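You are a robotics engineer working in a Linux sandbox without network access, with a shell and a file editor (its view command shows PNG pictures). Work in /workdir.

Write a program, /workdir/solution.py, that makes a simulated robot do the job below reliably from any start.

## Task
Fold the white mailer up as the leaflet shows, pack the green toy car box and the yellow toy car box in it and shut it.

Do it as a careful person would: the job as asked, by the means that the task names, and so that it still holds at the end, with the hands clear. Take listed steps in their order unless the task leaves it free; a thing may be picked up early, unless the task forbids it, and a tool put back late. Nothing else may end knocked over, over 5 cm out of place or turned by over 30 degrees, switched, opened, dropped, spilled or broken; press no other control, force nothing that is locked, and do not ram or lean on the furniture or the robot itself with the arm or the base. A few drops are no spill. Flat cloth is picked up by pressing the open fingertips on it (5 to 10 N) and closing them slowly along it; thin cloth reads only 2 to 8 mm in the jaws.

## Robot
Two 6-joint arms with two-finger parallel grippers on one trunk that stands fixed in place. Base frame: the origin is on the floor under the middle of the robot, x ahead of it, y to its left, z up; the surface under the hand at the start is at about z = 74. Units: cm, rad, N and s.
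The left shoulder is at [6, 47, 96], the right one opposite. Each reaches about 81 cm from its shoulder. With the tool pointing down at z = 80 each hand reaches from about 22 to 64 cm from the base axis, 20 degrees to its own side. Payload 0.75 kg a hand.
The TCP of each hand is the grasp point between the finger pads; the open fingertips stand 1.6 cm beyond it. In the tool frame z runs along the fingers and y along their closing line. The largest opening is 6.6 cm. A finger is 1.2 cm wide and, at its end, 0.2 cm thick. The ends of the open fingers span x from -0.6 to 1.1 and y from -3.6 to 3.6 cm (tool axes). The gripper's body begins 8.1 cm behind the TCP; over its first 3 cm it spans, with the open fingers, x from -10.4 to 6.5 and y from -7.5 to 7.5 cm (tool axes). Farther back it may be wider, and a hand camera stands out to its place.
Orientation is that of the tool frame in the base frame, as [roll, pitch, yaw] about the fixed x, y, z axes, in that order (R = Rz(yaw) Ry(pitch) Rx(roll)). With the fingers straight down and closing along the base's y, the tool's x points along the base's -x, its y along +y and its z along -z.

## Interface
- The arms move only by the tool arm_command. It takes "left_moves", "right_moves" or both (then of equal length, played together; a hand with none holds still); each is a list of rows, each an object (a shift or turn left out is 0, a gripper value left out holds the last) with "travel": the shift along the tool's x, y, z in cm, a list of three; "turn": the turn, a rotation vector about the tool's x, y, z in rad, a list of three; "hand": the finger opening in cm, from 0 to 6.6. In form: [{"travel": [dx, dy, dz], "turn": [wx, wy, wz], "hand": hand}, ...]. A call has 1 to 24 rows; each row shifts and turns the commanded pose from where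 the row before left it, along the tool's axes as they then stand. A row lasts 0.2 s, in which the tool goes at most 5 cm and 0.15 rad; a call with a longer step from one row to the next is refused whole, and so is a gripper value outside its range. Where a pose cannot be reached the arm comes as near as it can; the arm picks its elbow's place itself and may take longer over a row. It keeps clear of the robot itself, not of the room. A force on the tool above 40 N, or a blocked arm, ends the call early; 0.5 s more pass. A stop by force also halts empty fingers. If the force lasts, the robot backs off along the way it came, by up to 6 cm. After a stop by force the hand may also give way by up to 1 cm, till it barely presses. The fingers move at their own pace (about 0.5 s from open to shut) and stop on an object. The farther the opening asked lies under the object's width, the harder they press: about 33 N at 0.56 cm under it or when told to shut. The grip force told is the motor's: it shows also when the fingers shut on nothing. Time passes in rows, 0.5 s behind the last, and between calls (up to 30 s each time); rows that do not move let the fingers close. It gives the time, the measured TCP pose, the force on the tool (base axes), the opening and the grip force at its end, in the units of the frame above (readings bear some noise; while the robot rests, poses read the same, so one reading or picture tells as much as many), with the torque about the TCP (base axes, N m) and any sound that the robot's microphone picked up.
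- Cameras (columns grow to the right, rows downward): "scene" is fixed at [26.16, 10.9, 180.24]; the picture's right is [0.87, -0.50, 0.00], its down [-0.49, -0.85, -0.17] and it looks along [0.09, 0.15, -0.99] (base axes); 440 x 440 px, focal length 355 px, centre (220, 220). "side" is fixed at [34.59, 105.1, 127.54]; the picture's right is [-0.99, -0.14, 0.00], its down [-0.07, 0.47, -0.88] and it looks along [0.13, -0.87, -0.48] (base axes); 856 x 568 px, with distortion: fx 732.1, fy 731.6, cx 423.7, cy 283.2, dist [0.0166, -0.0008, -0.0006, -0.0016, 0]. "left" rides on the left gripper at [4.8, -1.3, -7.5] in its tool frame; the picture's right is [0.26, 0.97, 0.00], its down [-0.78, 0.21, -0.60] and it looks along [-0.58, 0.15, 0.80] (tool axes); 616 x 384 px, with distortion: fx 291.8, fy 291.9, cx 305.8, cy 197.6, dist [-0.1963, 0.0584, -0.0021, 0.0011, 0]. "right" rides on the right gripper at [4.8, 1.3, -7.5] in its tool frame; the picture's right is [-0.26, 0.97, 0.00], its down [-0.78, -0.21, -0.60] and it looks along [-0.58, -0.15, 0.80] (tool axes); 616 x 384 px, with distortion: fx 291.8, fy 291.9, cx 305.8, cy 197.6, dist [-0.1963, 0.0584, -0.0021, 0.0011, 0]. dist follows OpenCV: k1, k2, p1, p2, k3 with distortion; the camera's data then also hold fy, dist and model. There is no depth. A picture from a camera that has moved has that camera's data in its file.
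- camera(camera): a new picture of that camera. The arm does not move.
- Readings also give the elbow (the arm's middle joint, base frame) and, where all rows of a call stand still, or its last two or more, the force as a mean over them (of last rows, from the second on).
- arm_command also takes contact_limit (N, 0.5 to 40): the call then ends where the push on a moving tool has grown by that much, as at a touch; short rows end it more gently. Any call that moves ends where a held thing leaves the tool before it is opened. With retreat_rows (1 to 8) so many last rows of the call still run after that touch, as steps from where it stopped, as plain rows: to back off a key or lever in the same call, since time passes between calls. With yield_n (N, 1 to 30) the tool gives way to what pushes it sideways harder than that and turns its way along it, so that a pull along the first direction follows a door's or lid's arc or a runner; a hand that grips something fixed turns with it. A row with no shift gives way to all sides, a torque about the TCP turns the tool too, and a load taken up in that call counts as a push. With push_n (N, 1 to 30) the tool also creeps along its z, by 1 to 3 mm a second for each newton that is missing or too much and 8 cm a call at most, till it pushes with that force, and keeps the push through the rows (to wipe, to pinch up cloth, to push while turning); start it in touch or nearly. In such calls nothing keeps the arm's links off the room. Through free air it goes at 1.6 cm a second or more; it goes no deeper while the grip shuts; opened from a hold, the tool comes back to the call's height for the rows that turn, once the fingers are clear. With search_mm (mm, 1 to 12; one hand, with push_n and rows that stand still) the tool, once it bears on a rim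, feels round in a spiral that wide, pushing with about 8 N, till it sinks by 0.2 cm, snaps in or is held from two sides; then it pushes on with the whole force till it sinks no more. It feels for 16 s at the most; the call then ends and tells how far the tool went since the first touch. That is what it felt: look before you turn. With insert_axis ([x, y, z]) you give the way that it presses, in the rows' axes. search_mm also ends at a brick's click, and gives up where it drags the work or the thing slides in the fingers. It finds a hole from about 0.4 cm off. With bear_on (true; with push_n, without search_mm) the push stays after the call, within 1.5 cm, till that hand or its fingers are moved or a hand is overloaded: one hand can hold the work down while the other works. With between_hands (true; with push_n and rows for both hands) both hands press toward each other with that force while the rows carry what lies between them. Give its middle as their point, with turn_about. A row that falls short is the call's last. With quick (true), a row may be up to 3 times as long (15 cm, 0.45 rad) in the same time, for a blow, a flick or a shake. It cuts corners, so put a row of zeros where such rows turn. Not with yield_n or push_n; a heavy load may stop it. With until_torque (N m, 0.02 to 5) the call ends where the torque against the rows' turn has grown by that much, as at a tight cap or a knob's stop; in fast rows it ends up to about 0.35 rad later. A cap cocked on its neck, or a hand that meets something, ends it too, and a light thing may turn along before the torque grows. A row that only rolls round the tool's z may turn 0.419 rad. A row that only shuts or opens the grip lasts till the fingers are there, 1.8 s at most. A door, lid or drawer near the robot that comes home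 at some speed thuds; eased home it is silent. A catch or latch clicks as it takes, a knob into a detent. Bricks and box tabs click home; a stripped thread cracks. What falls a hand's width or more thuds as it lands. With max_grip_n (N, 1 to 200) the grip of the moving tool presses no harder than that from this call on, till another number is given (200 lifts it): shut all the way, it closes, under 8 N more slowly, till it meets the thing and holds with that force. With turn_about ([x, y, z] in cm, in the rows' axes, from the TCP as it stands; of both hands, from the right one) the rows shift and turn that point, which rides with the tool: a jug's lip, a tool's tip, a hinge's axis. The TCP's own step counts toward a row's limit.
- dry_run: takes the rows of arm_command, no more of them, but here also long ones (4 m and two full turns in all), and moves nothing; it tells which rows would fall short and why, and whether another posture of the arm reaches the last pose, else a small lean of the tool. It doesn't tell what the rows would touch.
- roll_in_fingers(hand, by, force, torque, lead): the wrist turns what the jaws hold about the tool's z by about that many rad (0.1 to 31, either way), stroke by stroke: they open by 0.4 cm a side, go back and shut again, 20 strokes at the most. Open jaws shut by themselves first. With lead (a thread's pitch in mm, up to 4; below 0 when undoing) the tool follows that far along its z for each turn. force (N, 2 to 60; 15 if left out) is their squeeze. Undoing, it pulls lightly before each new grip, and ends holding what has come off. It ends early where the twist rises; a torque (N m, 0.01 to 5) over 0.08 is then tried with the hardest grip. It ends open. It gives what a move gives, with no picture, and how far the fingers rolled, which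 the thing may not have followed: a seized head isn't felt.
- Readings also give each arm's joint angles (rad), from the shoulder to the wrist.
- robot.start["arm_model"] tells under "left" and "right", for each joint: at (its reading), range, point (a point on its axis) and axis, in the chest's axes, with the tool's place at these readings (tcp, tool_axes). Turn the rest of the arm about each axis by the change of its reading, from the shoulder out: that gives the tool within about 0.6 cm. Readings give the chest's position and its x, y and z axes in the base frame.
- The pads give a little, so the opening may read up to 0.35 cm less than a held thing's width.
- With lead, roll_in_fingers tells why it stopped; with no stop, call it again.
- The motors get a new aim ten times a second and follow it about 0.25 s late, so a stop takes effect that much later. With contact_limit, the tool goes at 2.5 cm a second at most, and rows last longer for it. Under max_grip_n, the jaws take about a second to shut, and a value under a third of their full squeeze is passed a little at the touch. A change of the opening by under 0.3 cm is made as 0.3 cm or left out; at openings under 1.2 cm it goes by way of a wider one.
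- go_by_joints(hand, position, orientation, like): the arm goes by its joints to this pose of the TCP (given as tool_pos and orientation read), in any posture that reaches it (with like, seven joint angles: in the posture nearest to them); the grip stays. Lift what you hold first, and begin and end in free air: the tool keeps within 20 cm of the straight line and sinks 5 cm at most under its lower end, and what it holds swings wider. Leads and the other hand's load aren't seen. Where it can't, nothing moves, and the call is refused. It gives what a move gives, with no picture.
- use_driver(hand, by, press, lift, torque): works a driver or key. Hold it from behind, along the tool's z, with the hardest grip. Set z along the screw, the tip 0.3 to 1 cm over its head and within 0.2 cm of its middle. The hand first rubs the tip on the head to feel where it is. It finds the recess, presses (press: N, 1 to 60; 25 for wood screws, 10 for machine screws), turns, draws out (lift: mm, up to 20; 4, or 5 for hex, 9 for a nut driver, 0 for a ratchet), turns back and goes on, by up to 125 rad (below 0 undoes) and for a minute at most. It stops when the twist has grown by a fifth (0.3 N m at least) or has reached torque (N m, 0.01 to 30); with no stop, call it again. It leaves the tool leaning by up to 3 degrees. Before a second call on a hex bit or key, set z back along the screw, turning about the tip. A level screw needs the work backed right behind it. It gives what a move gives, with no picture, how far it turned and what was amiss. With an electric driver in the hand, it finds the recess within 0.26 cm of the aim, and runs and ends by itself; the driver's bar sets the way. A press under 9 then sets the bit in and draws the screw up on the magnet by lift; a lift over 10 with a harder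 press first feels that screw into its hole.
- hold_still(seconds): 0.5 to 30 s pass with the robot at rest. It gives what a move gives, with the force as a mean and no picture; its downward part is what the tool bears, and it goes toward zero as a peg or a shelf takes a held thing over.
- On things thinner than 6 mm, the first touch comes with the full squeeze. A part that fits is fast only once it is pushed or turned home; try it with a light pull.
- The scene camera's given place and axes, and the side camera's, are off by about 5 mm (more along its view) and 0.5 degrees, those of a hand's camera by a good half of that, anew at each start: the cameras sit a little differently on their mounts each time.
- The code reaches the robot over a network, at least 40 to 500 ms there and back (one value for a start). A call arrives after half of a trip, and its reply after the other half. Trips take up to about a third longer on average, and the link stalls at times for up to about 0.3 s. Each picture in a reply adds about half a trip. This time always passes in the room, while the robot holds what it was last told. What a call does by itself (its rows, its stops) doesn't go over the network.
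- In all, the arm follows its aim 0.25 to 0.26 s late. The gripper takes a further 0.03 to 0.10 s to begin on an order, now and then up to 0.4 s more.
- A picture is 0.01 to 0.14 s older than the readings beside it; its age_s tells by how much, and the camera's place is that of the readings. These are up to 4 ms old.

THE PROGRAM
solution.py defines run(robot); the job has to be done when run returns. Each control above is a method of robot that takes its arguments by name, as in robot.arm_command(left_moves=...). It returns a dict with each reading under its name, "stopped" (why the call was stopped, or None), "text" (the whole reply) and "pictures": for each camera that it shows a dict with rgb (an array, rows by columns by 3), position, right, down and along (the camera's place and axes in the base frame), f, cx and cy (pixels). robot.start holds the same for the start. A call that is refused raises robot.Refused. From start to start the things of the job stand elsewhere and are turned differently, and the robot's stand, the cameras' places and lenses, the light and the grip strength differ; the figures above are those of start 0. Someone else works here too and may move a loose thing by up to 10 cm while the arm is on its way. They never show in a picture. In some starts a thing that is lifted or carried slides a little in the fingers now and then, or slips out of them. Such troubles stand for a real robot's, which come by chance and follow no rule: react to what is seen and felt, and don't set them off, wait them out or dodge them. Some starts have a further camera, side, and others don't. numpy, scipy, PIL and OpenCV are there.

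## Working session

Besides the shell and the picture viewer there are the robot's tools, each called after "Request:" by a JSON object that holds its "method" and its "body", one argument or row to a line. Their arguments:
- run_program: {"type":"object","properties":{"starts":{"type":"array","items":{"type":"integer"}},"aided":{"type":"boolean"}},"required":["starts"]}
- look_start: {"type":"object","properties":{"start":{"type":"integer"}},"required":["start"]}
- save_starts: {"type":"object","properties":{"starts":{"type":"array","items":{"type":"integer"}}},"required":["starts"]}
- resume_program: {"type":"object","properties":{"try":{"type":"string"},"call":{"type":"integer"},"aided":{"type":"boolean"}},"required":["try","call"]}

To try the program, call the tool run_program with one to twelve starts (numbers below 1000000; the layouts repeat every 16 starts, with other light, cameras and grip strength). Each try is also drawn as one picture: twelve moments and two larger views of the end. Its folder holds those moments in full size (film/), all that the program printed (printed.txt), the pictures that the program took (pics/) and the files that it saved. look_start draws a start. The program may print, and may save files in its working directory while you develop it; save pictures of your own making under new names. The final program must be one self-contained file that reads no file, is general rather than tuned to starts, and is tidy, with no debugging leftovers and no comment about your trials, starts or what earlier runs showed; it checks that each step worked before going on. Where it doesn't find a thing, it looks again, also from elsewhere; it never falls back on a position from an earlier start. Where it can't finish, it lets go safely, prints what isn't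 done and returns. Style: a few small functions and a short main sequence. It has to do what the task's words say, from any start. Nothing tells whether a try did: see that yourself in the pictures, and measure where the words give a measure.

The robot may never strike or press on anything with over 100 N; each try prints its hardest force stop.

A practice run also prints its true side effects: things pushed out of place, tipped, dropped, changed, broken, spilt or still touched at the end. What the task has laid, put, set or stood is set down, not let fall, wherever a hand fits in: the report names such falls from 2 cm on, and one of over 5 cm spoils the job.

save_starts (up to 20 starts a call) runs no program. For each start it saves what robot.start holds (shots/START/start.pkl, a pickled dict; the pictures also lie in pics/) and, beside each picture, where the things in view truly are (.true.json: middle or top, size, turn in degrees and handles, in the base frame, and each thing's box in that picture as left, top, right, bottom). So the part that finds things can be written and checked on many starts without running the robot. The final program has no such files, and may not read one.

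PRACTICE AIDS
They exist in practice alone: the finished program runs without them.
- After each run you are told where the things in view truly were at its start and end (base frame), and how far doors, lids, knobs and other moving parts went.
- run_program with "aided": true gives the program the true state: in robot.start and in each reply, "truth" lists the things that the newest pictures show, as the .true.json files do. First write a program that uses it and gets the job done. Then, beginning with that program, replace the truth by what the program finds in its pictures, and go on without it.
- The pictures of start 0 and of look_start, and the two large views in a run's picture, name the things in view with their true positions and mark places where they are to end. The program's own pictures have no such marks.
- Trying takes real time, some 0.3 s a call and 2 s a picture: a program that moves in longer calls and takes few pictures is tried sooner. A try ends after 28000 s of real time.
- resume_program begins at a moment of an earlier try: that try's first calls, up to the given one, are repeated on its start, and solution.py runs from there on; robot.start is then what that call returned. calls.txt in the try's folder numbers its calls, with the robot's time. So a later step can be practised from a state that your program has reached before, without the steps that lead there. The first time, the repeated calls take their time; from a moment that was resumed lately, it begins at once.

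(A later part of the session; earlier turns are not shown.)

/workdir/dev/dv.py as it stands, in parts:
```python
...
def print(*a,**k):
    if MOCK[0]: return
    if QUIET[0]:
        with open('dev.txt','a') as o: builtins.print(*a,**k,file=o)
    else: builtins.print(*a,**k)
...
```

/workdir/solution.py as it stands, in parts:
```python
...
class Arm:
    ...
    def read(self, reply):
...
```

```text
truly, parts that move: white mailer right front ear turns from 90 (shut) to 0 (open) degrees: -0 at the start, -76.3 to 172 on the way, 89.5 at the end; white mailer left inner wall turns from 90 (shut) to 0 (open) degrees: 0 at the start, 0 to 109.5 on the way, 87.4 at the end; white mailer left wall top turns from 90 (shut) to 0 (open) degrees: 0 at the start, 0 to 98.4 on the way, 91.9 at the end; white mailer front wall turns from 90 (shut) to 0 (open) degrees: 0 at the start, 0 to 160.8 on the way, 89.2 at the end; white mailer left outer wall turns from 90 (shut) to 0 (open) degrees: -0 at the start, -0.1 to 90.5 on the way, 89.6 at the end; white mailer left front ear turns from 90 (shut) to 0 (open) degrees: -0 at the start, -76.3 to 172 on the way, 89.5 at the end; white mailer left back ear turns from 90 (shut) to 0 (open) degrees: 0 at the start, -18.1 to 172 on the way, 89.5 at the end; white mailer right outer wall turns from 90 (shut) to 0 (open) degrees: -0 at the start, -0 to 90.6 on the way, 89.5 at the end
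fold the front wall up: the wall's edge slipped off the finger
The mailer is folded, packed and shut.

start 81: the program ran to its end; ended at 1434 s after 652 calls; force stops 0; side effects: none; picture: runs/080_start81/film.png
truly, at the start (base frame, cm): white mailer middle [35.4, 20.0, 74.1], turned -120.0 degrees; green toy car box middle [44.7, 44.6, 74.9], turned 2.0 degrees; white mailer inside top [35.7, 19.8, 74.3], turned -120.0 degrees; yellow toy car box middle [40.4, -9.4, 74.9], turned -13.0 degrees; white mailer left front ear middle [33.7, 33.6, 74.1], turned to -0.0 degrees (shut 90.0, open 0.0); white mailer right inner wall middle [26.0, 3.9, 74.1], turned to 0.0 degrees (shut 90.0, open 0.0); white mailer right wall top middle [27.7, 6.8, 74.1], turned to 0.0 degrees (shut 90.0, open 0.0); white mailer right outer wall middle [29.4, 9.7, 74.1], turned to -0.0 degrees (shut 90.0, open 0.0); white mailer right back ear middle [37.1, 6.4, 74.1], turned to 0.0 degrees (shut 90.0, open 0.0); white mailer left wall top middle [43.1, 33.2, 74.1], turned to 0.0 degrees (shut 90.0, open 0.0); white mailer front wall middle [28.1, 24.3, 74.1], turned to 0.0 degrees (shut 90.0, open 0.0); white mailer left outer wall middle [41.4, 30.3, 74.1], turned to -0.0 degrees (shut 90.0, open 0.0); white mailer left inner wall middle [44.7, 36.1, 74.1], turned to 0.0 degrees (shut 90.0, open 0.0); white mailer right front ear middle [22.7, 14.8, 74.1], turned to -0.0 degrees (shut 90.0, open 0.0); white mailer right lid wing middle [44.9, 3.0, 74.1], turned to 0.0 degrees (shut 90.0, open 0.0); white mailer back wall middle [42.7, 15.8, 74.1], turned to -0.0 degrees (shut 90.0, open 0.0)
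truly, at the end (base frame, cm): white mailer middle [36.0, 2.4, 74.1], turned -89.0 degrees; green toy car box middle [36.5, 5.2, 75.2], turned 1.0 degrees; white mailer inside top [36.4, 2.4, 74.3], turned -89.0 degrees; yellow toy car box middle [36.5, -0.2, 75.2], turned 0.0 degrees; white mailer right wall top middle [36.0, -6.1, 80.2], turned to 92.8 degrees (shut 90.0, open 0.0); white mailer right outer wall middle [36.1, -6.5, 77.2], turned to 89.6 degrees (shut 90.0, open 0.0); white mailer right back ear middle [39.0, -6.1, 77.0], turned to 89.5 degrees (shut 90.0, open 0.0); white mailer right lid wing middle [36.2, -5.3, 77.8], turned to 89.0 degrees (shut 90.0, open 0.0); white mailer right inner wall middle [36.0, -5.7, 77.2], turned to 86.5 degrees (shut 90.0, open 0.0); white mailer right front ear middle [33.0, -6.1, 77.1], turned to 89.5 degrees (shut 90.0, open 0.0); white mailer left wall top middle [35.9, 10.9, 80.2], turned to 93.6 degrees (shut 90.0, open 0.0); white mailer left outer wall middle [35.9, 11.3, 77.2], turned to 89.6 degrees (shut 90.0, open 0.0); white mailer left back ear middle [38.8, 10.9, 77.0], turned to 89.5 degrees (shut 90.0, open 0.0); white mailer left inner wall middle [35.9, 10.5, 77.2], turned to 85.7 degrees (shut 90.0, open 0.0); white mailer left lid wing middle [36.0, 10.1, 77.8], turned to 89.0 degrees (shut 90.0, open 0.0); white mailer left front ear middle [32.8, 10.9, 77.1], turned to 89.5 degrees (shut 90.0, open 0.0)
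truly, parts that move: white mailer left front ear turns from 90 (shut) to 0 (open) degrees: -0 at the start, -69.1 to 172 on the way, 89.5 at the end; white mailer right inner wall turns from 90 (shut) to 0 (open) degrees: 0 at the start, -0.1 to 109.9 on the way, 86.5 at the end; white mailer right wall top turns from 90 (shut) to 0 (open) degrees: 0 at the start, 0 to 94 on the way, 92.8 at the end; white mailer right outer wall turns from 90 (shut) to 0 (open) degrees: -0 at the start, -0.3 to 90.5 on the way, 89.6 at the end; white mailer right back ear turns from 90 (shut) to 0 (open) degrees: 0 at the start, -47.8 to 162.8 on the way, 89.5 at the end; white mailer left wall top turns from 90 (shut) to 0 (open) degrees: 0 at the start, 0 to 99 on the way, 93.6 at the end; white mailer front wall turns from 90 (shut) to 0 (open) degrees: 0 at the start, 0 to 158.5 on the way, 89.3 at the end; white mailer left outer wall turns from 90 (shut) to 0 (open) degrees: -0 at the start, -0.1 to 90.4 on the way, 89.6 at the end
The mailer is folded, packed and shut.

start 82: the program ran to its end; ended at 1375 s after 605 calls; force stops 0; side effects: none; picture: runs/080_start82/film.png
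truly, at the start (base frame, cm): white mailer middle [37.0, 20.6, 74.1], turned -117.0 degrees; green toy car box middle [27.5, 44.4, 74.9], turned 25.0 degrees; white mailer inside top [37.3, 20.4, 74.3], turned -117.0 degrees; yellow toy car box middle [40.1, -10.9, 74.9], turned -9.0 degrees; white mailer right inner wall middle [28.7, 4.0, 74.1], turned to 0.0 degrees (shut 90.0, open 0.0); white mailer right wall top middle [30.2, 6.9, 74.1], turned to 0.0 degrees (shut 90.0, open 0.0); white mailer right outer wall middle [31.7, 10.0, 74.1], turned to -0.0 degrees (shut 90.0, open 0.0); white mailer right back ear middle [39.6, 7.2, 74.1], turned to 0.0 degrees (shut 90.0, open 0.0); white mailer right front ear middle [24.7, 14.6, 74.1], turned to -0.0 degrees (shut 90.0, open 0.0); white mailer left front ear middle [34.4, 34.0, 74.1], turned to -0.0 degrees (shut 90.0, open 0.0); white mailer right lid wing middle [47.6, 4.2, 74.1], turned to 0.0 degrees (shut 90.0, open 0.0); white mailer left wall top middle [43.8, 34.3, 74.1], turned to 0.0 degrees (shut 90.0, open 0.0); white mailer left inner wall middle [45.3, 37.3, 74.1], turned to 0.0 degrees (shut 90.0, open 0.0); white mailer left outer wall middle [42.3, 31.3, 74.1], turned to -0.0 degrees (shut 90.0, open 0.0); white mailer front wall middle [29.4, 24.4, 74.1], turned to 0.0 degrees (shut 90.0, open 0.0); white mailer back wall middle [44.6, 16.8, 74.1], turned to -0.0 degrees (shut 90.0, open 0.0)
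truly, at the end (base frame, cm): white mailer middle [36.8, 1.7, 74.1], turned -89.0 degrees; green toy car box middle [37.0, 4.5, 75.2], turned -179.0 degrees; white mailer inside top [37.2, 1.7, 74.3], turned -89.0 degrees; yellow toy car box middle [36.7, -1.0, 75.2], turned 0.0 degrees; white mailer right wall top middle [36.9, -6.8, 80.2], turned to 92.8 degrees (shut 90.0, open 0.0); white mailer right outer wall middle [36.9, -7.2, 77.2], turned to 89.6 degrees (shut 90.0, open 0.0); white mailer right lid wing middle [37.0, -6.0, 77.8], turned to 89.6 degrees (shut 90.0, open 0.0); white mailer right inner wall middle [36.9, -6.5, 77.2], turned to 86.5 degrees (shut 90.0, open 0.0); white mailer right back ear middle [39.9, -6.8, 77.0], turned to 89.5 degrees (shut 90.0, open 0.0); white mailer right front ear middle [33.8, -6.9, 77.1], turned to 89.5 degrees (shut 90.0, open 0.0); white mailer left wall top middle [36.6, 10.2, 80.2], turned to 92.8 degrees (shut 90.0, open 0.0); white mailer left outer wall middle [36.6, 10.5, 77.2], turned to 89.6 degrees (shut 90.0, open 0.0); white mailer left back ear middle [39.6, 10.2, 77.0], turned to 89.5 degrees (shut 90.0, open 0.0); white mailer left inner wall middle [36.6, 9.8, 77.2], turned to 86.5 degrees (shut 90.0, open 0.0); white mailer left lid wing middle [36.7, 9.4, 77.8], turned to 89.3 degrees (shut 90.0, open 0.0); white mailer left front ear middle [33.6, 10.1, 77.1], turned to 89.5 degrees (shut 90.0, open 0.0)
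truly, parts that move: white mailer right inner wall turns from 90 (shut) to 0 (open) degrees: 0 at the start, 0 to 109.5 on the way, 86.5 at the end; white mailer right wall top turns from 90 (shut) to 0 (open) degrees: 0 at the start, 0 to 97.9 on the way, 92.8 at the end; white mailer right outer wall turns from 90 (shut) to 0 (open) degrees: -0 at the start, -0.1 to 90.5 on the way, 89.6 at the end; white mailer right back ear turns from 90 (shut) to 0 (open) degrees: 0 at the start, -46.8 to 172 on the way, 89.5 at the end; white mailer right front ear turns from 90 (shut) to 0 (open) degrees: -0 at the start, -73.6 to 172 on the way, 89.5 at the end; white mailer left front ear turns from 90 (shut) to 0 (open) degrees: -0 at the start, -73.6 to 172 on the way, 89.5 at the end; white mailer right lid wing turns from 90 (shut) to 0 (open) degrees: 0 at the start, 0 to 168.6 on the way, 89.6 at the end; white mailer left wall top turns from 90 (shut) to 0 (open) degrees: 0 at the start, 0 to 98.8 on the way, 92.8 at the end
The mailer is folded, packed and shut.

start 83: the program ran to its end; ended at 1601 s after 721 calls; force stops 0; side effects: none; picture: runs/080_start83/film.png
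truly, at the start (base frame, cm): white mailer middle [33.5, 20.8, 74.1], turned -52.0 degrees; green toy car box middle [32.5, 44.2, 74.9], turned -14.0 degrees; white mailer inside top [33.8, 21.0, 74.3], turned -52.0 degrees; yellow toy car box middle [51.0, -6.8, 74.9], turned -24.0 degrees; oak stave middle [42.1, -51.9, 79.8], turned 0.0 degrees; oak stave middle [37.9, -51.9, 79.8], turned 0.0 degrees; white mailer left lid wing middle [40.7, 38.9, 74.1], turned to 0.0 degrees (shut 90.0, open 0.0); oak stave middle [46.3, -51.9, 79.8], turned 0.0 degrees; oak stave middle [33.7, -51.9, 79.8], turned 0.0 degrees; white mailer left back ear middle [33.4, 34.5, 74.1], turned to 0.0 degrees (shut 90.0, open 0.0); oak stave middle [29.5, -51.9, 79.8], turned 0.0 degrees; white mailer left inner wall middle [22.1, 35.5, 74.1], turned to 0.0 degrees (shut 90.0, open 0.0); stave rest middle [40.0, -51.9, 75.3], turned 0.0 degrees; white mailer left wall top middle [24.2, 32.9, 74.1], turned to 0.0 degrees (shut 90.0, open 0.0); white mailer lid middle [46.7, 31.0, 74.1], turned to -0.0 degrees (shut 90.0, open 0.0); white mailer left outer wall middle [26.2, 30.2, 74.1], turned to -0.0 degrees (shut 90.0, open 0.0)
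truly, at the end (base frame, cm): white mailer middle [36.7, 1.8, 74.1], turned -90.0 degrees; green toy car box middle [37.1, 4.8, 75.2], turned -179.0 degrees; white mailer inside top [37.1, 1.8, 74.3], turned -90.0 degrees; yellow toy car box middle [36.8, -1.0, 75.2], turned 0.0 degrees; white mailer right wall top middle [36.7, -6.7, 80.2], turned to 93.5 degrees (shut 90.0, open 0.0); white mailer right outer wall middle [36.7, -7.0, 77.2], turned to 89.6 degrees (shut 90.0, open 0.0); white mailer right back ear middle [39.6, -6.7, 77.0], turned to 89.5 degrees (shut 90.0, open 0.0); white mailer right inner wall middle [36.7, -6.3, 77.2], turned to 85.8 degrees (shut 90.0, open 0.0); white mailer right lid wing middle [36.8, -5.7, 77.8], turned to 94.1 degrees (shut 90.0, open 0.0); white mailer right front ear middle [33.6, -6.7, 77.1], turned to 89.5 degrees (shut 90.0, open 0.0); white mailer left wall top middle [36.6, 10.3, 80.2], turned to 92.8 degrees (shut 90.0, open 0.0); white mailer left outer wall middle [36.6, 10.7, 77.2], turned to 89.6 degrees (shut 90.0, open 0.0); white mailer left back ear middle [39.6, 10.3, 77.0], turned to 89.5 degrees (shut 90.0, open 0.0); white mailer left inner wall middle [36.6, 10.0, 77.2], turned to 86.5 degrees (shut 90.0, open 0.0); white mailer left front ear middle [33.6, 10.3, 77.1], turned to 89.5 degrees (shut 90.0, open 0.0); white mailer left lid wing middle [36.8, 9.6, 77.8], turned to 89.1 degrees (shut 90.0, open 0.0)
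truly, parts that move: white mailer left lid wing turns from 90 (shut) to 0 (open) degrees: 0 at the start, 0 to 167.4 on the way, 89.1 at the end; white mailer left back ear turns from 90 (shut) to 0 (open) degrees: 0 at the start, -15.7 to 150.3 on the way, 89.5 at the end; white mailer left inner wall turns from 90 (shut) to 0 (open) degrees: 0 at the start, 0 to 109.6 on the way, 86.5 at the end; white mailer left wall top turns from 90 (shut) to 0 (open) degrees: 0 at the start, 0 to 98.8 on the way, 92.8 at the end; white mailer lid turns from 90 (shut) to 0 (open) degrees: -0 at the start, -1.5 to 91.5 on the way, 91.5 at the end; white mailer left outer wall turns from 90 (shut) to 0 (open) degrees: -0 at the start, -5.3 to 90.4 on the way, 89.6 at the end; white mailer tuck flap turns from 90 (shut) to 0 (open) degrees: -0 at the start, -1.1 to 127.4 on the way, 88.1 at the end; white mailer back wall turns from 90 (shut) to 0 (open) degrees: -0 at the start, -0 to 141.7 on the way, 91 at the end
The mailer is folded, packed and shut.

start 84: the program ran to its end; ended at 1387 s after 676 calls; force stops 0; side effects: none; picture: runs/080_start84/film.png
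truly, at the start (base frame, cm): white mailer middle [35.4, 21.0, 74.1], turned -115.0 degrees; green toy car box middle [31.0, 41.2, 74.9], turned 5.0 degrees; white mailer inside top [35.8, 20.8, 74.3], turned -115.0 degrees; yellow toy car box middle [46.2, -3.8, 74.9], turned 6.0 degrees; white mailer right inner wall middle [27.4, 4.2, 74.1], turned to 0.0 degrees (shut 90.0, open 0.0); white mailer right wall top middle [28.9, 7.2, 74.1], turned to 0.0 degrees (shut 90.0, open 0.0); white mailer right outer wall middle [30.3, 10.2, 74.1], turned to -0.0 degrees (shut 90.0, open 0.0); white mailer right back ear middle [38.3, 7.6, 74.1], turned to 0.0 degrees (shut 90.0, open 0.0); white mailer right front ear middle [23.3, 14.7, 74.1], turned to -0.0 degrees (shut 90.0, open 0.0); white mailer right lid wing middle [46.3, 4.8, 74.1], turned to 0.0 degrees (shut 90.0, open 0.0); white mailer back wall middle [43.1, 17.4, 74.1], turned to -0.0 degrees (shut 90.0, open 0.0); white mailer left front ear middle [32.6, 34.4, 74.1], turned to -0.0 degrees (shut 90.0, open 0.0); white mailer front wall middle [27.8, 24.6, 74.1], turned to 0.0 degrees (shut 90.0, open 0.0); white mailer left inner wall middle [43.4, 37.8, 74.1], turned to 0.0 degrees (shut 90.0, open 0.0); white mailer lid middle [50.6, 13.8, 74.1], turned to -0.0 degrees (shut 90.0, open 0.0); white mailer left wall top middle [42.0, 34.8, 74.1], turned to 0.0 degrees (shut 90.0, open 0.0)
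truly, at the end (base frame, cm): white mailer middle [37.6, 2.5, 74.1], turned -87.0 degrees; green toy car box middle [38.0, 5.6, 75.2], turned -176.0 degrees; white mailer inside top [38.0, 2.5, 74.3], turned -87.0 degrees; yellow toy car box middle [37.8, -0.3, 75.2], turned 2.0 degrees; white mailer right wall top middle [38.0, -6.0, 80.3], turned to 88.7 degrees (shut 90.0, open 0.0); white mailer right outer wall middle [38.0, -6.4, 77.2], turned to 89.5 degrees (shut 90.0, open 0.0); white mailer right front ear middle [34.9, -6.2, 77.1], turned to 89.5 degrees (shut 90.0, open 0.0); white mailer right inner wall middle [38.0, -5.7, 77.3], turned to 90.6 degrees (shut 90.0, open 0.0); white mailer right lid wing middle [38.0, -5.2, 77.8], turned to 90.2 degrees (shut 90.0, open 0.0); white mailer right back ear middle [40.9, -5.9, 77.0], turned to 89.5 degrees (shut 90.0, open 0.0); white mailer left wall top middle [37.1, 11.0, 80.2], turned to 92.9 degrees (shut 90.0, open 0.0); white mailer left outer wall middle [37.1, 11.3, 77.2], turned to 89.6 degrees (shut 90.0, open 0.0); white mailer left back ear middle [40.1, 11.1, 77.0], turned to 89.5 degrees (shut 90.0, open 0.0); white mailer left inner wall middle [37.1, 10.6, 77.2], turned to 86.4 degrees (shut 90.0, open 0.0); white mailer left lid wing middle [37.3, 10.2, 77.8], turned to 89.0 degrees (shut 90.0, open 0.0); white mailer left front ear middle [34.1, 10.8, 77.1], turned to 89.5 degrees (shut 90.0, open 0.0)
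truly, parts that move: white mailer right inner wall turns from 90 (shut) to 0 (open) degrees: 0 at the start, -0.1 to 109.6 on the way, 90.6 at the end; white mailer right wall top turns from 90 (shut) to 0 (open) degrees: 0 at the start, 0 to 98.2 on the way, 88.7 at the end; white mailer right outer wall turns from 90 (shut) to 0 (open) degrees: -0 at the start, -0 to 90.5 on the way, 89.5 at the end; white mailer right back ear turns from 90 (shut) to 0 (open) degrees: 0 at the start, -46.8 to 172 on the way, 89.5 at the end; white mailer right front ear turns from 90 (shut) to 0 (open) degrees: -0 at the start, -70.3 to 172 on the way, 89.5 at the end; white mailer right lid wing turns from 90 (shut) to 0 (open) degrees: 0 at the start, 0 to 169.4 on the way, 90.2 at the end; white mailer back wall turns from 90 (shut) to 0 (open) degrees: -0 at the start, -0 to 140.6 on the way, 91.2 at the end; white mailer left front ear turns from 90 (shut) to 0 (open) degrees: -0 at the start, -70.3 to 172 on the way, 89.5 at the end
fold the front wall up: the wall's edge slipped off the finger
The mailer is folded, packed and shut.

start 85: the program ran to its end; ended at 1300 s after 623 calls; force stops 0; side effects: none; picture: runs/080_start85/film.png
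truly, at the start (base frame, cm): white mailer middle [39.1, 21.1, 74.1], turned -56.0 degrees; green toy car box middle [35.3, 50.5, 74.9], turned -26.0 degrees; white mailer inside top [39.4, 21.3, 74.3], turned -56.0 degrees; yellow toy car box middle [39.3, -11.0, 74.9], turned -13.0 degrees; white mailer right front ear middle [38.3, 7.4, 74.1], turned to -0.0 degrees (shut 90.0, open 0.0); white mailer front wall middle [32.2, 16.4, 74.1], turned to 0.0 degrees (shut 90.0, open 0.0); white mailer right outer wall middle [45.8, 11.3, 74.1], turned to -0.0 degrees (shut 90.0, open 0.0); white mailer right wall top middle [47.7, 8.5, 74.1], turned to 0.0 degrees (shut 90.0, open 0.0); white mailer right inner wall middle [49.6, 5.7, 74.1], turned to 0.0 degrees (shut 90.0, open 0.0); white mailer left inner wall middle [28.7, 36.5, 74.1], turned to 0.0 degrees (shut 90.0, open 0.0); white mailer left back ear middle [39.9, 34.8, 74.1], turned to 0.0 degrees (shut 90.0, open 0.0); white mailer left wall top middle [30.5, 33.8, 74.1], turned to 0.0 degrees (shut 90.0, open 0.0); white mailer left lid wing middle [47.4, 38.8, 74.1], turned to 0.0 degrees (shut 90.0, open 0.0); white mailer left outer wall middle [32.4, 31.0, 74.1], turned to -0.0 degrees (shut 90.0, open 0.0); white mailer left front ear middle [26.1, 25.4, 74.1], turned to -0.0 degrees (shut 90.0, open 0.0); white mailer right back ear middle [52.1, 16.8, 74.1], turned to 0.0 degrees (shut 90.0, open 0.0)
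truly, at the end (base frame, cm): white mailer middle [37.5, 2.8, 74.1], turned -90.0 degrees; green toy car box middle [37.9, 5.6, 75.2], turned -180.0 degrees; white mailer inside top [37.9, 2.8, 74.3], turned -90.0 degrees; yellow toy car box middle [37.8, 0.0, 75.2], turned 0.0 degrees; white mailer right wall top middle [37.5, -5.7, 80.2], turned to 93.5 degrees (shut 90.0, open 0.0); white mailer right outer wall middle [37.5, -6.0, 77.2], turned to 89.6 degrees (shut 90.0, open 0.0); white mailer right lid wing middle [37.6, -4.9, 77.8], turned to 89.0 degrees (shut 90.0, open 0.0); white mailer right inner wall middle [37.5, -5.3, 77.2], turned to 85.8 degrees (shut 90.0, open 0.0); white mailer right back ear middle [40.5, -5.7, 77.0], turned to 89.5 degrees (shut 90.0, open 0.0); white mailer right front ear middle [34.5, -5.7, 77.1], turned to 89.5 degrees (shut 90.0, open 0.0); white mailer left wall top middle [37.5, 11.4, 80.2], turned to 92.9 degrees (shut 90.0, open 0.0); white mailer left outer wall middle [37.5, 11.7, 77.2], turned to 89.6 degrees (shut 90.0, open 0.0); white mailer left back ear middle [40.4, 11.4, 77.0], turned to 89.5 degrees (shut 90.0, open 0.0); white mailer left inner wall middle [37.5, 11.0, 77.2], turned to 86.4 degrees (shut 90.0, open 0.0); white mailer left lid wing middle [37.6, 10.6, 77.8], turned to 89.0 degrees (shut 90.0, open 0.0); white mailer left front ear middle [34.4, 11.3, 77.1], turned to 89.5 degrees (shut 90.0, open 0.0)
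truly, parts that move: white mailer right front ear turns from 90 (shut) to 0 (open) degrees: -0 at the start, -70.5 to 172 on the way, 89.5 at the end; white mailer front wall turns from 90 (shut) to 0 (open) degrees: 0 at the start, 0 to 158.2 on the way, 89.2 at the end; white mailer right outer wall turns from 90 (shut) to 0 (open) degrees: -0 at the start, -0.1 to 90.5 on the way, 89.6 at the end; white mailer right wall top turns from 90 (shut) to 0 (open) degrees: 0 at the start, 0 to 94.9 on the way, 93.5 at the end; white mailer right inner wall turns from 90 (shut) to 0 (open) degrees: 0 at the start, -0.1 to 108.9 on the way, 85.8 at the end; white mailer left inner wall turns from 90 (shut) to 0 (open) degrees: 0 at the start, 0 to 108.1 on the way, 86.4 at the end; white mailer left back ear turns from 90 (shut) to 0 (open) degrees: 0 at the start, -16.7 to 152.8 on the way, 89.5 at the end; white mailer left wall top turns from 90 (shut) to 0 (open) degrees: 0 at the start, 0 to 98.9 on the way, 92.9 at the end
The mailer is folded, packed and shut.

start 86: the program ran to its end; ended at 1519 s after 730 calls; force stops 0; side effects: none; picture: runs/080_start86/film.png
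truly, at the start (base frame, cm): white mailer middle [34.3, 20.5, 74.1], turned -60.0 degrees; green toy car box middle [36.6, 48.3, 74.9], turned -34.0 degrees; white mailer inside top [34.6, 20.6, 74.3], turned -60.0 degrees; yellow toy car box middle [32.1, -6.8, 74.9], turned -37.0 degrees; white mailer right front ear middle [32.4, 6.9, 74.1], turned to -0.0 degrees (shut 90.0, open 0.0); white mailer front wall middle [27.0, 16.3, 74.1], turned to 0.0 degrees (shut 90.0, open 0.0); white mailer right outer wall middle [40.2, 10.1, 74.1], turned to -0.0 degrees (shut 90.0, open 0.0); white mailer right wall top middle [41.8, 7.2, 74.1], turned to 0.0 degrees (shut 90.0, open 0.0); white mailer left inner wall middle [25.1, 36.6, 74.1], turned to 0.0 degrees (shut 90.0, open 0.0); white mailer right inner wall middle [43.5, 4.3, 74.1], turned to 0.0 degrees (shut 90.0, open 0.0); white mailer left wall top middle [26.8, 33.7, 74.1], turned to 0.0 degrees (shut 90.0, open 0.0); white mailer left back ear middle [36.2, 34.0, 74.1], turned to 0.0 degrees (shut 90.0, open 0.0); white mailer left outer wall middle [28.4, 30.8, 74.1], turned to -0.0 degrees (shut 90.0, open 0.0); white mailer left lid wing middle [44.0, 37.4, 74.1], turned to 0.0 degrees (shut 90.0, open 0.0); white mailer right back ear middle [46.9, 15.1, 74.1], turned to 0.0 degrees (shut 90.0, open 0.0); white mailer left front ear middle [21.7, 25.8, 74.1], turned to -0.0 degrees (shut 90.0, open 0.0)
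truly, at the end (base frame, cm): white mailer middle [37.1, 1.4, 74.1], turned -90.0 degrees; green toy car box middle [37.7, 4.3, 75.2], turned -179.0 degrees; white mailer inside top [37.5, 1.4, 74.3], turned -90.0 degrees; yellow toy car box middle [37.5, -1.2, 75.2], turned 1.0 degrees; white mailer right wall top middle [37.1, -7.1, 80.2], turned to 92.7 degrees (shut 90.0, open 0.0); white mailer right outer wall middle [37.2, -7.4, 77.2], turned to 89.6 degrees (shut 90.0, open 0.0); white mailer right lid wing middle [37.3, -6.3, 77.8], turned to 89.4 degrees (shut 90.0, open 0.0); white mailer right inner wall middle [37.1, -6.7, 77.2], turned to 86.7 degrees (shut 90.0, open 0.0); white mailer right back ear middle [40.1, -7.1, 77.0], turned to 89.5 degrees (shut 90.0, open 0.0); white mailer right front ear middle [34.1, -7.1, 77.1], turned to 89.5 degrees (shut 90.0, open 0.0); white mailer left wall top middle [37.1, 9.9, 80.2], turned to 93.3 degrees (shut 90.0, open 0.0); white mailer left outer wall middle [37.1, 10.3, 77.2], turned to 89.6 degrees (shut 90.0, open 0.0); white mailer left back ear middle [40.0, 9.9, 77.0], turned to 89.5 degrees (shut 90.0, open 0.0); white mailer left inner wall middle [37.1, 9.6, 77.2], turned to 86.0 degrees (shut 90.0, open 0.0); white mailer left front ear middle [34.0, 9.9, 77.1], turned to 89.5 degrees (shut 90.0, open 0.0); white mailer left lid wing middle [37.2, 9.2, 77.8], turned to 89.0 degrees (shut 90.0, open 0.0)
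truly, parts that move: white mailer right front ear turns from 90 (shut) to 0 (open) degrees: -0 at the start, -70.2 to 172 on the way, 89.5 at the end; white mailer front wall turns from 90 (shut) to 0 (open) degrees: 0 at the start, 0 to 158.4 on the way, 89.3 at the end; white mailer right outer wall turns from 90 (shut) to 0 (open) degrees: -0 at the start, -0 to 90.5 on the way, 89.6 at the end; white mailer right wall top turns from 90 (shut) to 0 (open) degrees: 0 at the start, 0 to 94 on the way, 92.7 at the end; white mailer left inner wall turns from 90 (shut) to 0 (open) degrees: 0 at the start, 0 to 99.9 on the way, 86 at the end; white mailer right inner wall turns from 90 (shut) to 0 (open) degrees: 0 at the start, -0.1 to 109.5 on the way, 86.7 at the end; white mailer left wall top turns from 90 (shut) to 0 (open) degrees: 0 at the start, 0 to 99 on the way, 93.3 at the end; white mailer left back ear turns from 90 (shut) to 0 (open) degrees: 0 at the start, -18.6 to 160.6 on the way, 89.5 at the end
fold the front wall up: the wall's edge slipped off the finger
fold the front wall up: the wall's edge slipped off the finger
The mailer is folded, packed and shut.

start 87: the program ran to its end; ended at 1542 s after 720 calls; force stops 1, the hardest at 40 N; side effects: none; picture: runs/080_start87/film.png
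truly, at the start (base frame, cm): white mailer middle [36.8, 15.8, 74.1], turned -125.0 degrees; green toy car box middle [31.8, 47.9, 74.9], turned 26.0 degrees; white mailer inside top [37.1, 15.6, 74.3], turned -125.0 degrees; yellow toy car box middle [46.4, -10.3, 74.9], turned -20.0 degrees; white mailer right inner wall middle [26.2, 0.5, 74.1], turned to 0.0 degrees (shut 90.0, open 0.0); white mailer right wall top middle [28.1, 3.2, 74.1], turned to 0.0 degrees (shut 90.0, open 0.0); white mailer right outer wall middle [30.0, 6.0, 74.1], turned to -0.0 degrees (shut 90.0, open 0.0); white mailer right back ear middle [37.4, 2.1, 74.1], turned to 0.0 degrees (shut 90.0, open 0.0); white mailer right front ear middle [23.8, 11.6, 74.1], turned to -0.0 degrees (shut 90.0, open 0.0); white mailer right lid wing middle [44.9, -1.9, 74.1], turned to 0.0 degrees (shut 90.0, open 0.0); white mailer back wall middle [43.7, 11.0, 74.1], turned to -0.0 degrees (shut 90.0, open 0.0); white mailer front wall middle [29.9, 20.6, 74.1], turned to 0.0 degrees (shut 90.0, open 0.0); white mailer left front ear middle [36.1, 29.5, 74.1], turned to -0.0 degrees (shut 90.0, open 0.0); white mailer left inner wall middle [47.4, 31.1, 74.1], turned to 0.0 degrees (shut 90.0, open 0.0); white mailer left wall top middle [45.5, 28.4, 74.1], turned to 0.0 degrees (shut 90.0, open 0.0); white mailer left outer wall middle [43.6, 25.6, 74.1], turned to -0.0 degrees (shut 90.0, open 0.0)
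truly, at the end (base frame, cm): white mailer middle [35.9, 1.5, 74.1], turned -89.0 degrees; white mailer inside top [36.3, 1.5, 74.3], turned -89.0 degrees; yellow toy car box middle [36.2, -0.4, 75.2], turned 1.0 degrees; white mailer right wall top middle [36.0, -7.0, 80.2], turned to 93.0 degrees (shut 90.0, open 0.0); white mailer right outer wall middle [36.0, -7.3, 77.2], turned to 89.6 degrees (shut 90.0, open 0.0); white mailer right lid wing middle [36.1, -6.2, 77.8], turned to 89.4 degrees (shut 90.0, open 0.0); white mailer right back ear middle [39.0, -6.9, 77.0], turned to 89.5 degrees (shut 90.0, open 0.0); white mailer right inner wall middle [36.0, -6.6, 77.2], turned to 86.3 degrees (shut 90.0, open 0.0); white mailer right front ear middle [33.0, -7.0, 77.1], turned to 89.5 degrees (shut 90.0, open 0.0); white mailer left wall top middle [35.7, 10.0, 80.2], turned to 93.7 degrees (shut 90.0, open 0.0); white mailer left outer wall middle [35.7, 10.4, 77.2], turned to 89.6 degrees (shut 90.0, open 0.0); white mailer left back ear middle [38.7, 10.1, 77.0], turned to 89.5 degrees (shut 90.0, open 0.0); white mailer left inner wall middle [35.7, 9.7, 77.2], turned to 85.6 degrees (shut 90.0, open 0.0); white mailer left lid wing middle [35.8, 9.3, 77.8], turned to 89.1 degrees (shut 90.0, open 0.0); white mailer left front ear middle [32.7, 10.0, 77.1], turned to 89.5 degrees (shut 90.0, open 0.0); white mailer lid middle [35.9, 1.5, 80.0], turned to 91.3 degrees (shut 90.0, open 0.0)
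truly, parts that move: white mailer right inner wall turns from 90 (shut) to 0 (open) degrees: 0 at the start, -0.1 to 109.6 on the way, 86.3 at the end; white mailer right wall top turns from 90 (shut) to 0 (open) degrees: 0 at the start, 0 to 94.6 on the way, 93 at the end; white mailer right outer wall turns from 90 (shut) to 0 (open) degrees: -0 at the start, -0 to 90.6 on the way, 89.6 at the end; white mailer right back ear turns from 90 (shut) to 0 (open) degrees: 0 at the start, -47.3 to 172 on the way, 89.5 at the end; white mailer right front ear turns from 90 (shut) to 0 (open) degrees: -0 at the start, -72.3 to 172 on the way, 89.5 at the end; white mailer right lid wing turns from 90 (shut) to 0 (open) degrees: 0 at the start, -0.5 to 166.7 on the way, 89.4 at the end; white mailer back wall turns from 90 (shut) to 0 (open) degrees: -0 at the start, -0 to 91.3 on the way, 91.2 at the end; white mailer front wall turns from 90 (shut) to 0 (open) degrees: 0 at the start, 0 to 159 on the way, 89.2 at the end
fold the front wall up: the wall's edge slipped off the finger
fold the front wall up: the wall's edge slipped off the finger
The mailer is folded, packed and shut.

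start 88: the program ran to its end; ended at 1688 s after 675 calls; force stops 0; side effects: none; picture: runs/080_start88/film.png
truly, at the start (base frame, cm): white mailer middle [38.4, 18.1, 74.1], turned -68.0 degrees; green toy car box middle [29.3, 42.7, 74.9], turned 19.0 degrees; white mailer inside top [38.8, 18.3, 74.3], turned -68.0 degrees; yellow toy car box middle [33.1, -3.0, 74.9], turned -9.0 degrees; white mailer right front ear middle [34.9, 4.9, 74.1], turned to -0.0 degrees (shut 90.0, open 0.0); white mailer front wall middle [30.6, 15.0, 74.1], turned to 0.0 degrees (shut 90.0, open 0.0); white mailer right outer wall middle [42.9, 7.1, 74.1], turned to -0.0 degrees (shut 90.0, open 0.0); white mailer right wall top middle [44.2, 4.0, 74.1], turned to 0.0 degrees (shut 90.0, open 0.0); white mailer right inner wall middle [45.5, 0.9, 74.1], turned to 0.0 degrees (shut 90.0, open 0.0); white mailer left front ear middle [26.6, 25.1, 74.1], turned to -0.0 degrees (shut 90.0, open 0.0); white mailer right back ear middle [50.2, 11.2, 74.1], turned to 0.0 degrees (shut 90.0, open 0.0); white mailer back wall middle [46.3, 21.4, 74.1], turned to -0.0 degrees (shut 90.0, open 0.0); white mailer left outer wall middle [33.9, 29.2, 74.1], turned to -0.0 degrees (shut 90.0, open 0.0); white mailer left inner wall middle [31.4, 35.4, 74.1], turned to 0.0 degrees (shut 90.0, open 0.0); white mailer left wall top middle [32.6, 32.3, 74.1], turned to 0.0 degrees (shut 90.0, open 0.0); white mailer left back ear middle [42.0, 31.4, 74.1], turned to 0.0 degrees (shut 90.0, open 0.0)
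truly, at the end (base frame, cm): white mailer middle [37.2, 1.8, 74.1], turned -89.0 degrees; green toy car box middle [37.4, 4.6, 75.2], turned -178.0 degrees; white mailer inside top [37.6, 1.8, 74.3], turned -89.0 degrees; yellow toy car box middle [37.6, -0.7, 75.2], turned -178.0 degrees; white mailer right wall top middle [37.3, -6.7, 80.3], turned to 89.6 degrees (shut 90.0, open 0.0); white mailer right outer wall middle [37.3, -7.0, 77.2], turned to 89.5 degrees (shut 90.0, open 0.0); white mailer right inner wall middle [37.3, -6.3, 77.3], turned to 89.8 degrees (shut 90.0, open 0.0); white mailer right lid wing middle [37.4, -5.9, 77.8], turned to 89.8 degrees (shut 90.0, open 0.0); white mailer right front ear middle [34.3, -6.7, 77.1], turned to 89.5 degrees (shut 90.0, open 0.0); white mailer right back ear middle [40.3, -6.7, 77.0], turned to 89.5 degrees (shut 90.0, open 0.0); white mailer left wall top middle [37.1, 10.3, 80.2], turned to 93.7 degrees (shut 90.0, open 0.0); white mailer left outer wall middle [37.1, 10.7, 77.2], turned to 89.6 degrees (shut 90.0, open 0.0); white mailer left back ear middle [40.1, 10.4, 77.0], turned to 89.5 degrees (shut 90.0, open 0.0); white mailer left inner wall middle [37.1, 9.9, 77.2], turned to 85.6 degrees (shut 90.0, open 0.0); white mailer left lid wing middle [37.2, 9.5, 77.8], turned to 89.8 degrees (shut 90.0, open 0.0); white mailer left front ear middle [34.0, 10.3, 77.1], turned to 89.5 degrees (shut 90.0, open 0.0)
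truly, parts that move: white mailer right front ear turns from 90 (shut) to 0 (open) degrees: -0 at the start, -76.3 to 172 on the way, 89.5 at the end; white mailer front wall turns from 90 (shut) to 0 (open) degrees: 0 at the start, 0 to 161 on the way, 89.3 at the end; white mailer right outer wall turns from 90 (shut) to 0 (open) degrees: -0 at the start, -0 to 90.6 on the way, 89.5 at the end; white mailer right wall top turns from 90 (shut) to 0 (open) degrees: 0 at the start, 0 to 98.3 on the way, 89.6 at the end; white mailer right inner wall turns from 90 (shut) to 0 (open) degrees: 0 at the start, -0.1 to 108.6 on the way, 89.8 at the end; white mailer left front ear turns from 90 (shut) to 0 (open) degrees: -0 at the start, -76.3 to 172 on the way, 89.5 at the end; white mailer right back ear turns from 90 (shut) to 0 (open) degrees: 0 at the start, -48.6 to 172 on the way, 89.5 at the end; white mailer back wall turns from 90 (shut) to 0 (open) degrees: -0 at the start, -0 to 132.9 on the way, 91 at the end
fold the front wall up: the wall's edge slipped off the finger
The mailer is folded, packed and shut.

start 89: the program ran to its end; ended at 1548 s after 670 calls; force stops 0; side effects: none; picture: runs/080_start89/film.png
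truly, at the start (base frame, cm): white mailer middle [36.3, 21.0, 74.1], turned -75.0 degrees; green toy car box middle [50.2, 45.0, 74.9], turned -1.0 degrees; white mailer inside top [36.7, 21.1, 74.3], turned -75.0 degrees; yellow toy car box middle [34.0, -10.2, 74.9], turned -29.0 degrees; white mailer right front ear middle [31.2, 8.3, 74.1], turned to -0.0 degrees (shut 90.0, open 0.0); white mailer right outer wall middle [39.5, 9.5, 74.1], turned to -0.0 degrees (shut 90.0, open 0.0); white mailer right wall top middle [40.4, 6.2, 74.1], turned to 0.0 degrees (shut 90.0, open 0.0); white mailer right inner wall middle [41.3, 3.0, 74.1], turned to 0.0 degrees (shut 90.0, open 0.0); white mailer front wall middle [28.2, 18.7, 74.1], turned to 0.0 degrees (shut 90.0, open 0.0); white mailer left inner wall middle [31.4, 38.9, 74.1], turned to 0.0 degrees (shut 90.0, open 0.0); white mailer left wall top middle [32.3, 35.7, 74.1], turned to 0.0 degrees (shut 90.0, open 0.0); white mailer left back ear middle [41.5, 33.7, 74.1], turned to 0.0 degrees (shut 90.0, open 0.0); white mailer left outer wall middle [33.2, 32.5, 74.1], turned to -0.0 degrees (shut 90.0, open 0.0); white mailer right back ear middle [47.2, 12.7, 74.1], turned to 0.0 degrees (shut 90.0, open 0.0); white mailer left lid wing middle [49.9, 35.0, 74.1], turned to 0.0 degrees (shut 90.0, open 0.0); white mailer left front ear middle [25.4, 29.2, 74.1], turned to -0.0 degrees (shut 90.0, open 0.0)
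truly, at the end (base frame, cm): white mailer middle [36.9, 1.7, 74.1], turned -90.0 degrees; green toy car box middle [37.4, 4.6, 75.2], turned 180.0 degrees; white mailer inside top [37.3, 1.7, 74.3], turned -90.0 degrees; yellow toy car box middle [37.3, -1.0, 75.2], turned 1.0 degrees; white mailer right wall top middle [36.9, -6.8, 80.2], turned to 92.8 degrees (shut 90.0, open 0.0); white mailer right outer wall middle [36.9, -7.1, 77.2], turned to 89.6 degrees (shut 90.0, open 0.0); white mailer right inner wall middle [36.9, -6.4, 77.2], turned to 86.5 degrees (shut 90.0, open 0.0); white mailer right lid wing middle [37.0, -6.0, 77.8], turned to 90.2 degrees (shut 90.0, open 0.0); white mailer right back ear middle [39.9, -6.8, 77.0], turned to 89.5 degrees (shut 90.0, open 0.0); white mailer right front ear middle [33.9, -6.8, 77.1], turned to 89.5 degrees (shut 90.0, open 0.0); white mailer left wall top middle [36.9, 10.2, 80.2], turned to 93.6 degrees (shut 90.0, open 0.0); white mailer left outer wall middle [36.9, 10.6, 77.2], turned to 89.6 degrees (shut 90.0, open 0.0); white mailer left back ear middle [39.9, 10.2, 77.0], turned to 89.5 degrees (shut 90.0, open 0.0); white mailer left inner wall middle [36.9, 9.9, 77.2], turned to 85.8 degrees (shut 90.0, open 0.0); white mailer left front ear middle [33.9, 10.2, 77.1], turned to 89.5 degrees (shut 90.0, open 0.0); white mailer left lid wing middle [37.0, 9.5, 77.8], turned to 89.0 degrees (shut 90.0, open 0.0)
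truly, parts that move: white mailer right front ear turns from 90 (shut) to 0 (open) degrees: -0 at the start, -77.5 to 170.3 on the way, 89.5 at the end; white mailer right outer wall turns from 90 (shut) to 0 (open) degrees: -0 at the start, -0 to 90.5 on the way, 89.6 at the end; white mailer right wall top turns from 90 (shut) to 0 (open) degrees: 0 at the start, 0 to 97.8 on the way, 92.8 at the end; white mailer right inner wall turns from 90 (shut) to 0 (open) degrees: 0 at the start, -0.1 to 108.1 on the way, 86.5 at the end; white mailer front wall turns from 90 (shut) to 0 (open) degrees: 0 at the start, 0 to 161.1 on the way, 89.2 at the end; white mailer left inner wall turns from 90 (shut) to 0 (open) degrees: 0 at the start, 0 to 109.4 on the way, 85.8 at the end; white mailer left wall top turns from 90 (shut) to 0 (open) degrees: 0 at the start, 0 to 98.7 on the way, 93.6 at the end; white mailer left back ear turns from 90 (shut) to 0 (open) degrees: 0 at the start, -22.1 to 170.7 on the way, 89.5 at the end
fold the front wall up: the wall's edge slipped off the finger
The mailer is folded, packed and shut.
```

```bash
cd /workdir; ls runs/080_start87/pics/*.png | sed 's/.*\///' | sort -n | tail -42 | tr '\n' ' '
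```

```text
490_right.png 495_scene.png 515_scene.png 516_left.png 517_right.png 522_scene.png 579_scene.png 580_left.png 581_right.png 582_scene.png 583_left.png 584_right.png 590_scene.png 593_left.png 596_left.png 604_scene.png 607_left.png 614_left.png 621_scene.png 622_left.png 623_right.png 624_scene.png 629_right.png 632_right.png 639_scene.png 644_right.png 651_right.png 654_scene.png 655_left.png 656_right.png 667_scene.png 683_scene.png 684_left.png 685_right.png 696_scene.png 712_scene.png 713_left.png 714_right.png 719_scene.png 759_scene.png 760_left.png 761_right.png 
```

View /workdir/runs/080_start87/film.png

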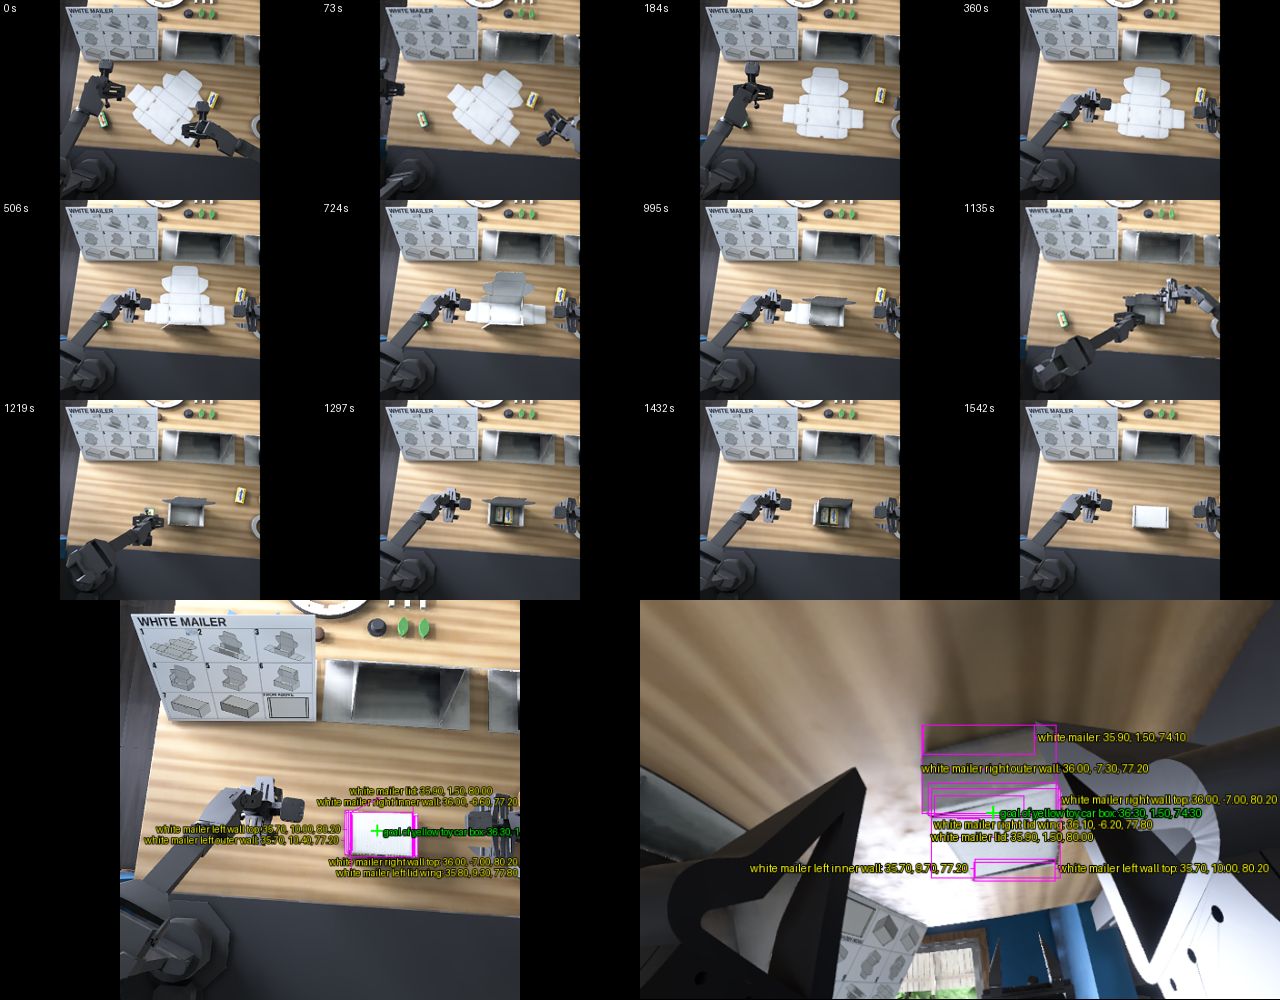

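```bash
cd /workdir && python - <<'E'
import glob,json,cv2,numpy as np
rows=[]
for d in sorted(glob.glob('runs/080_start*')):
    fs=sorted(glob.glob(d+'/pics/*.png'),key=lambda f:int(f.split('/')[-1].split('_')[0]))
    def crop(f,r):
        c=json.load(open(f[:-4]+'.json')); v=np.array([37,2,78.])-c['position']; z=v@c['along']
        p=(c['cx']+c['f']*(v@c['right'])/z,c['cy']+c['f']*(v@c['down'])/z); n=int(2*r*c['f']/z)
        return cv2.resize(cv2.getRectSubPix(cv2.imread(f),(n,n),p),(150,150),interpolation=cv2.INTER_CUBIC)
    S=[f for f in fs if 'scene' in f]; R=[f for f in fs if 'right' in f]
    im=np.hstack([crop(S[-3],14),crop(S[-1],14),crop(R[-1],11)[::-1,::-1]]); cv2.putText(im,d[-2:],(3,14),0,.5,(0,0,255),2); rows.append(im)
cv2.imwrite('view/a.png',np.vstack([np.hstack(rows[k:k+3]) for k in range(0,12,3)]))
E
cmp solution.py solution_080.py && echo same; grep -n "open(\|pickle\|truth\|import \|print(" solution.py; grep -n -i "#.*\(start [0-9]\|trial\|run \|tried\|earlier\)" solution.py
```

```text
same
2:import re
3:from collections import namedtuple
4:from contextlib import suppress
5:from copy import copy
6:from functools import partial
8:import cv2
9:import numpy as np
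10:from scipy.ndimage import gaussian_filter, map_coordinates
11:from scipy.optimize import least_squares
12:from scipy.spatial.distance import cdist
13:from scipy.spatial.transform import Rotation
1767:            print(f"{step.name}: {trouble}")
1781:        print("The mailer is folded, packed and shut.")
1784:        print(f"Stopped: {trouble}. Not done: {'; '.join(step.name for step in todo)}.")
1535:# `act` gets the number of earlier attempts; `check` looks whether the step is done.
```

View /workdir/view/a.png

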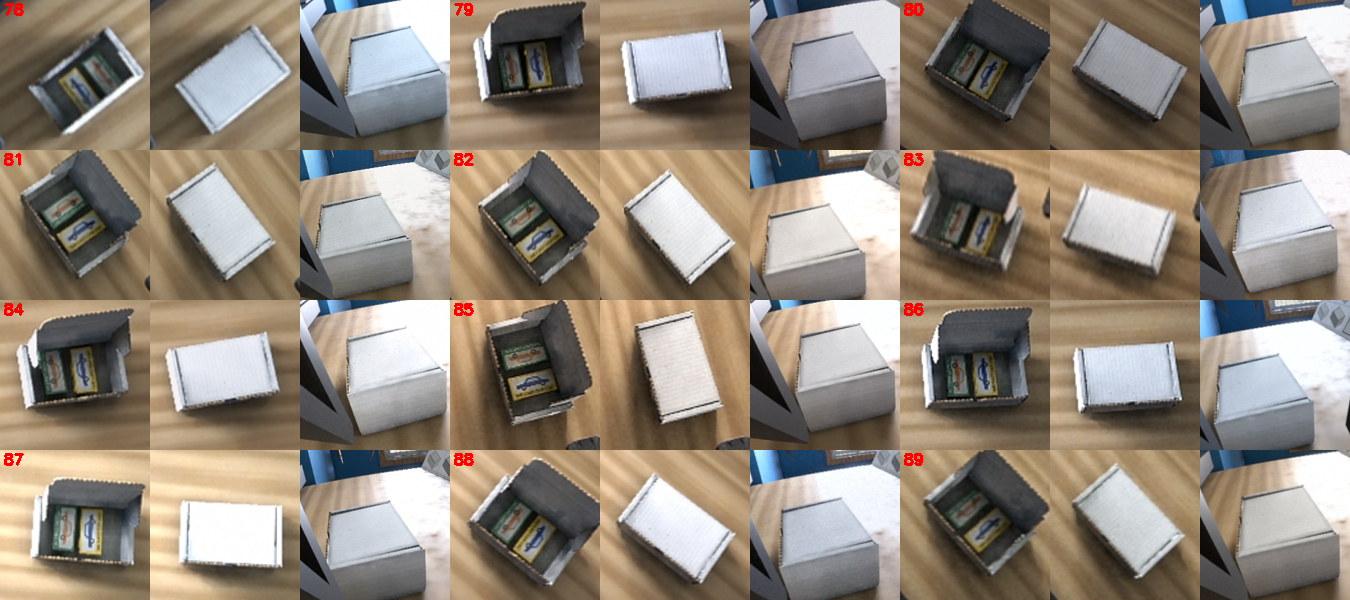

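```bash
cd /workdir && cmp solution.py solution_080.py && echo same && python -c "import ast;ast.parse(open('solution.py').read());print('parses')" && wc -l solution.py && grep -nE "open\(|pickle|imwrite|imread|truth|np\.load|np\.save" solution.py | head
```

```text
same
parses
1784 solution.py
```

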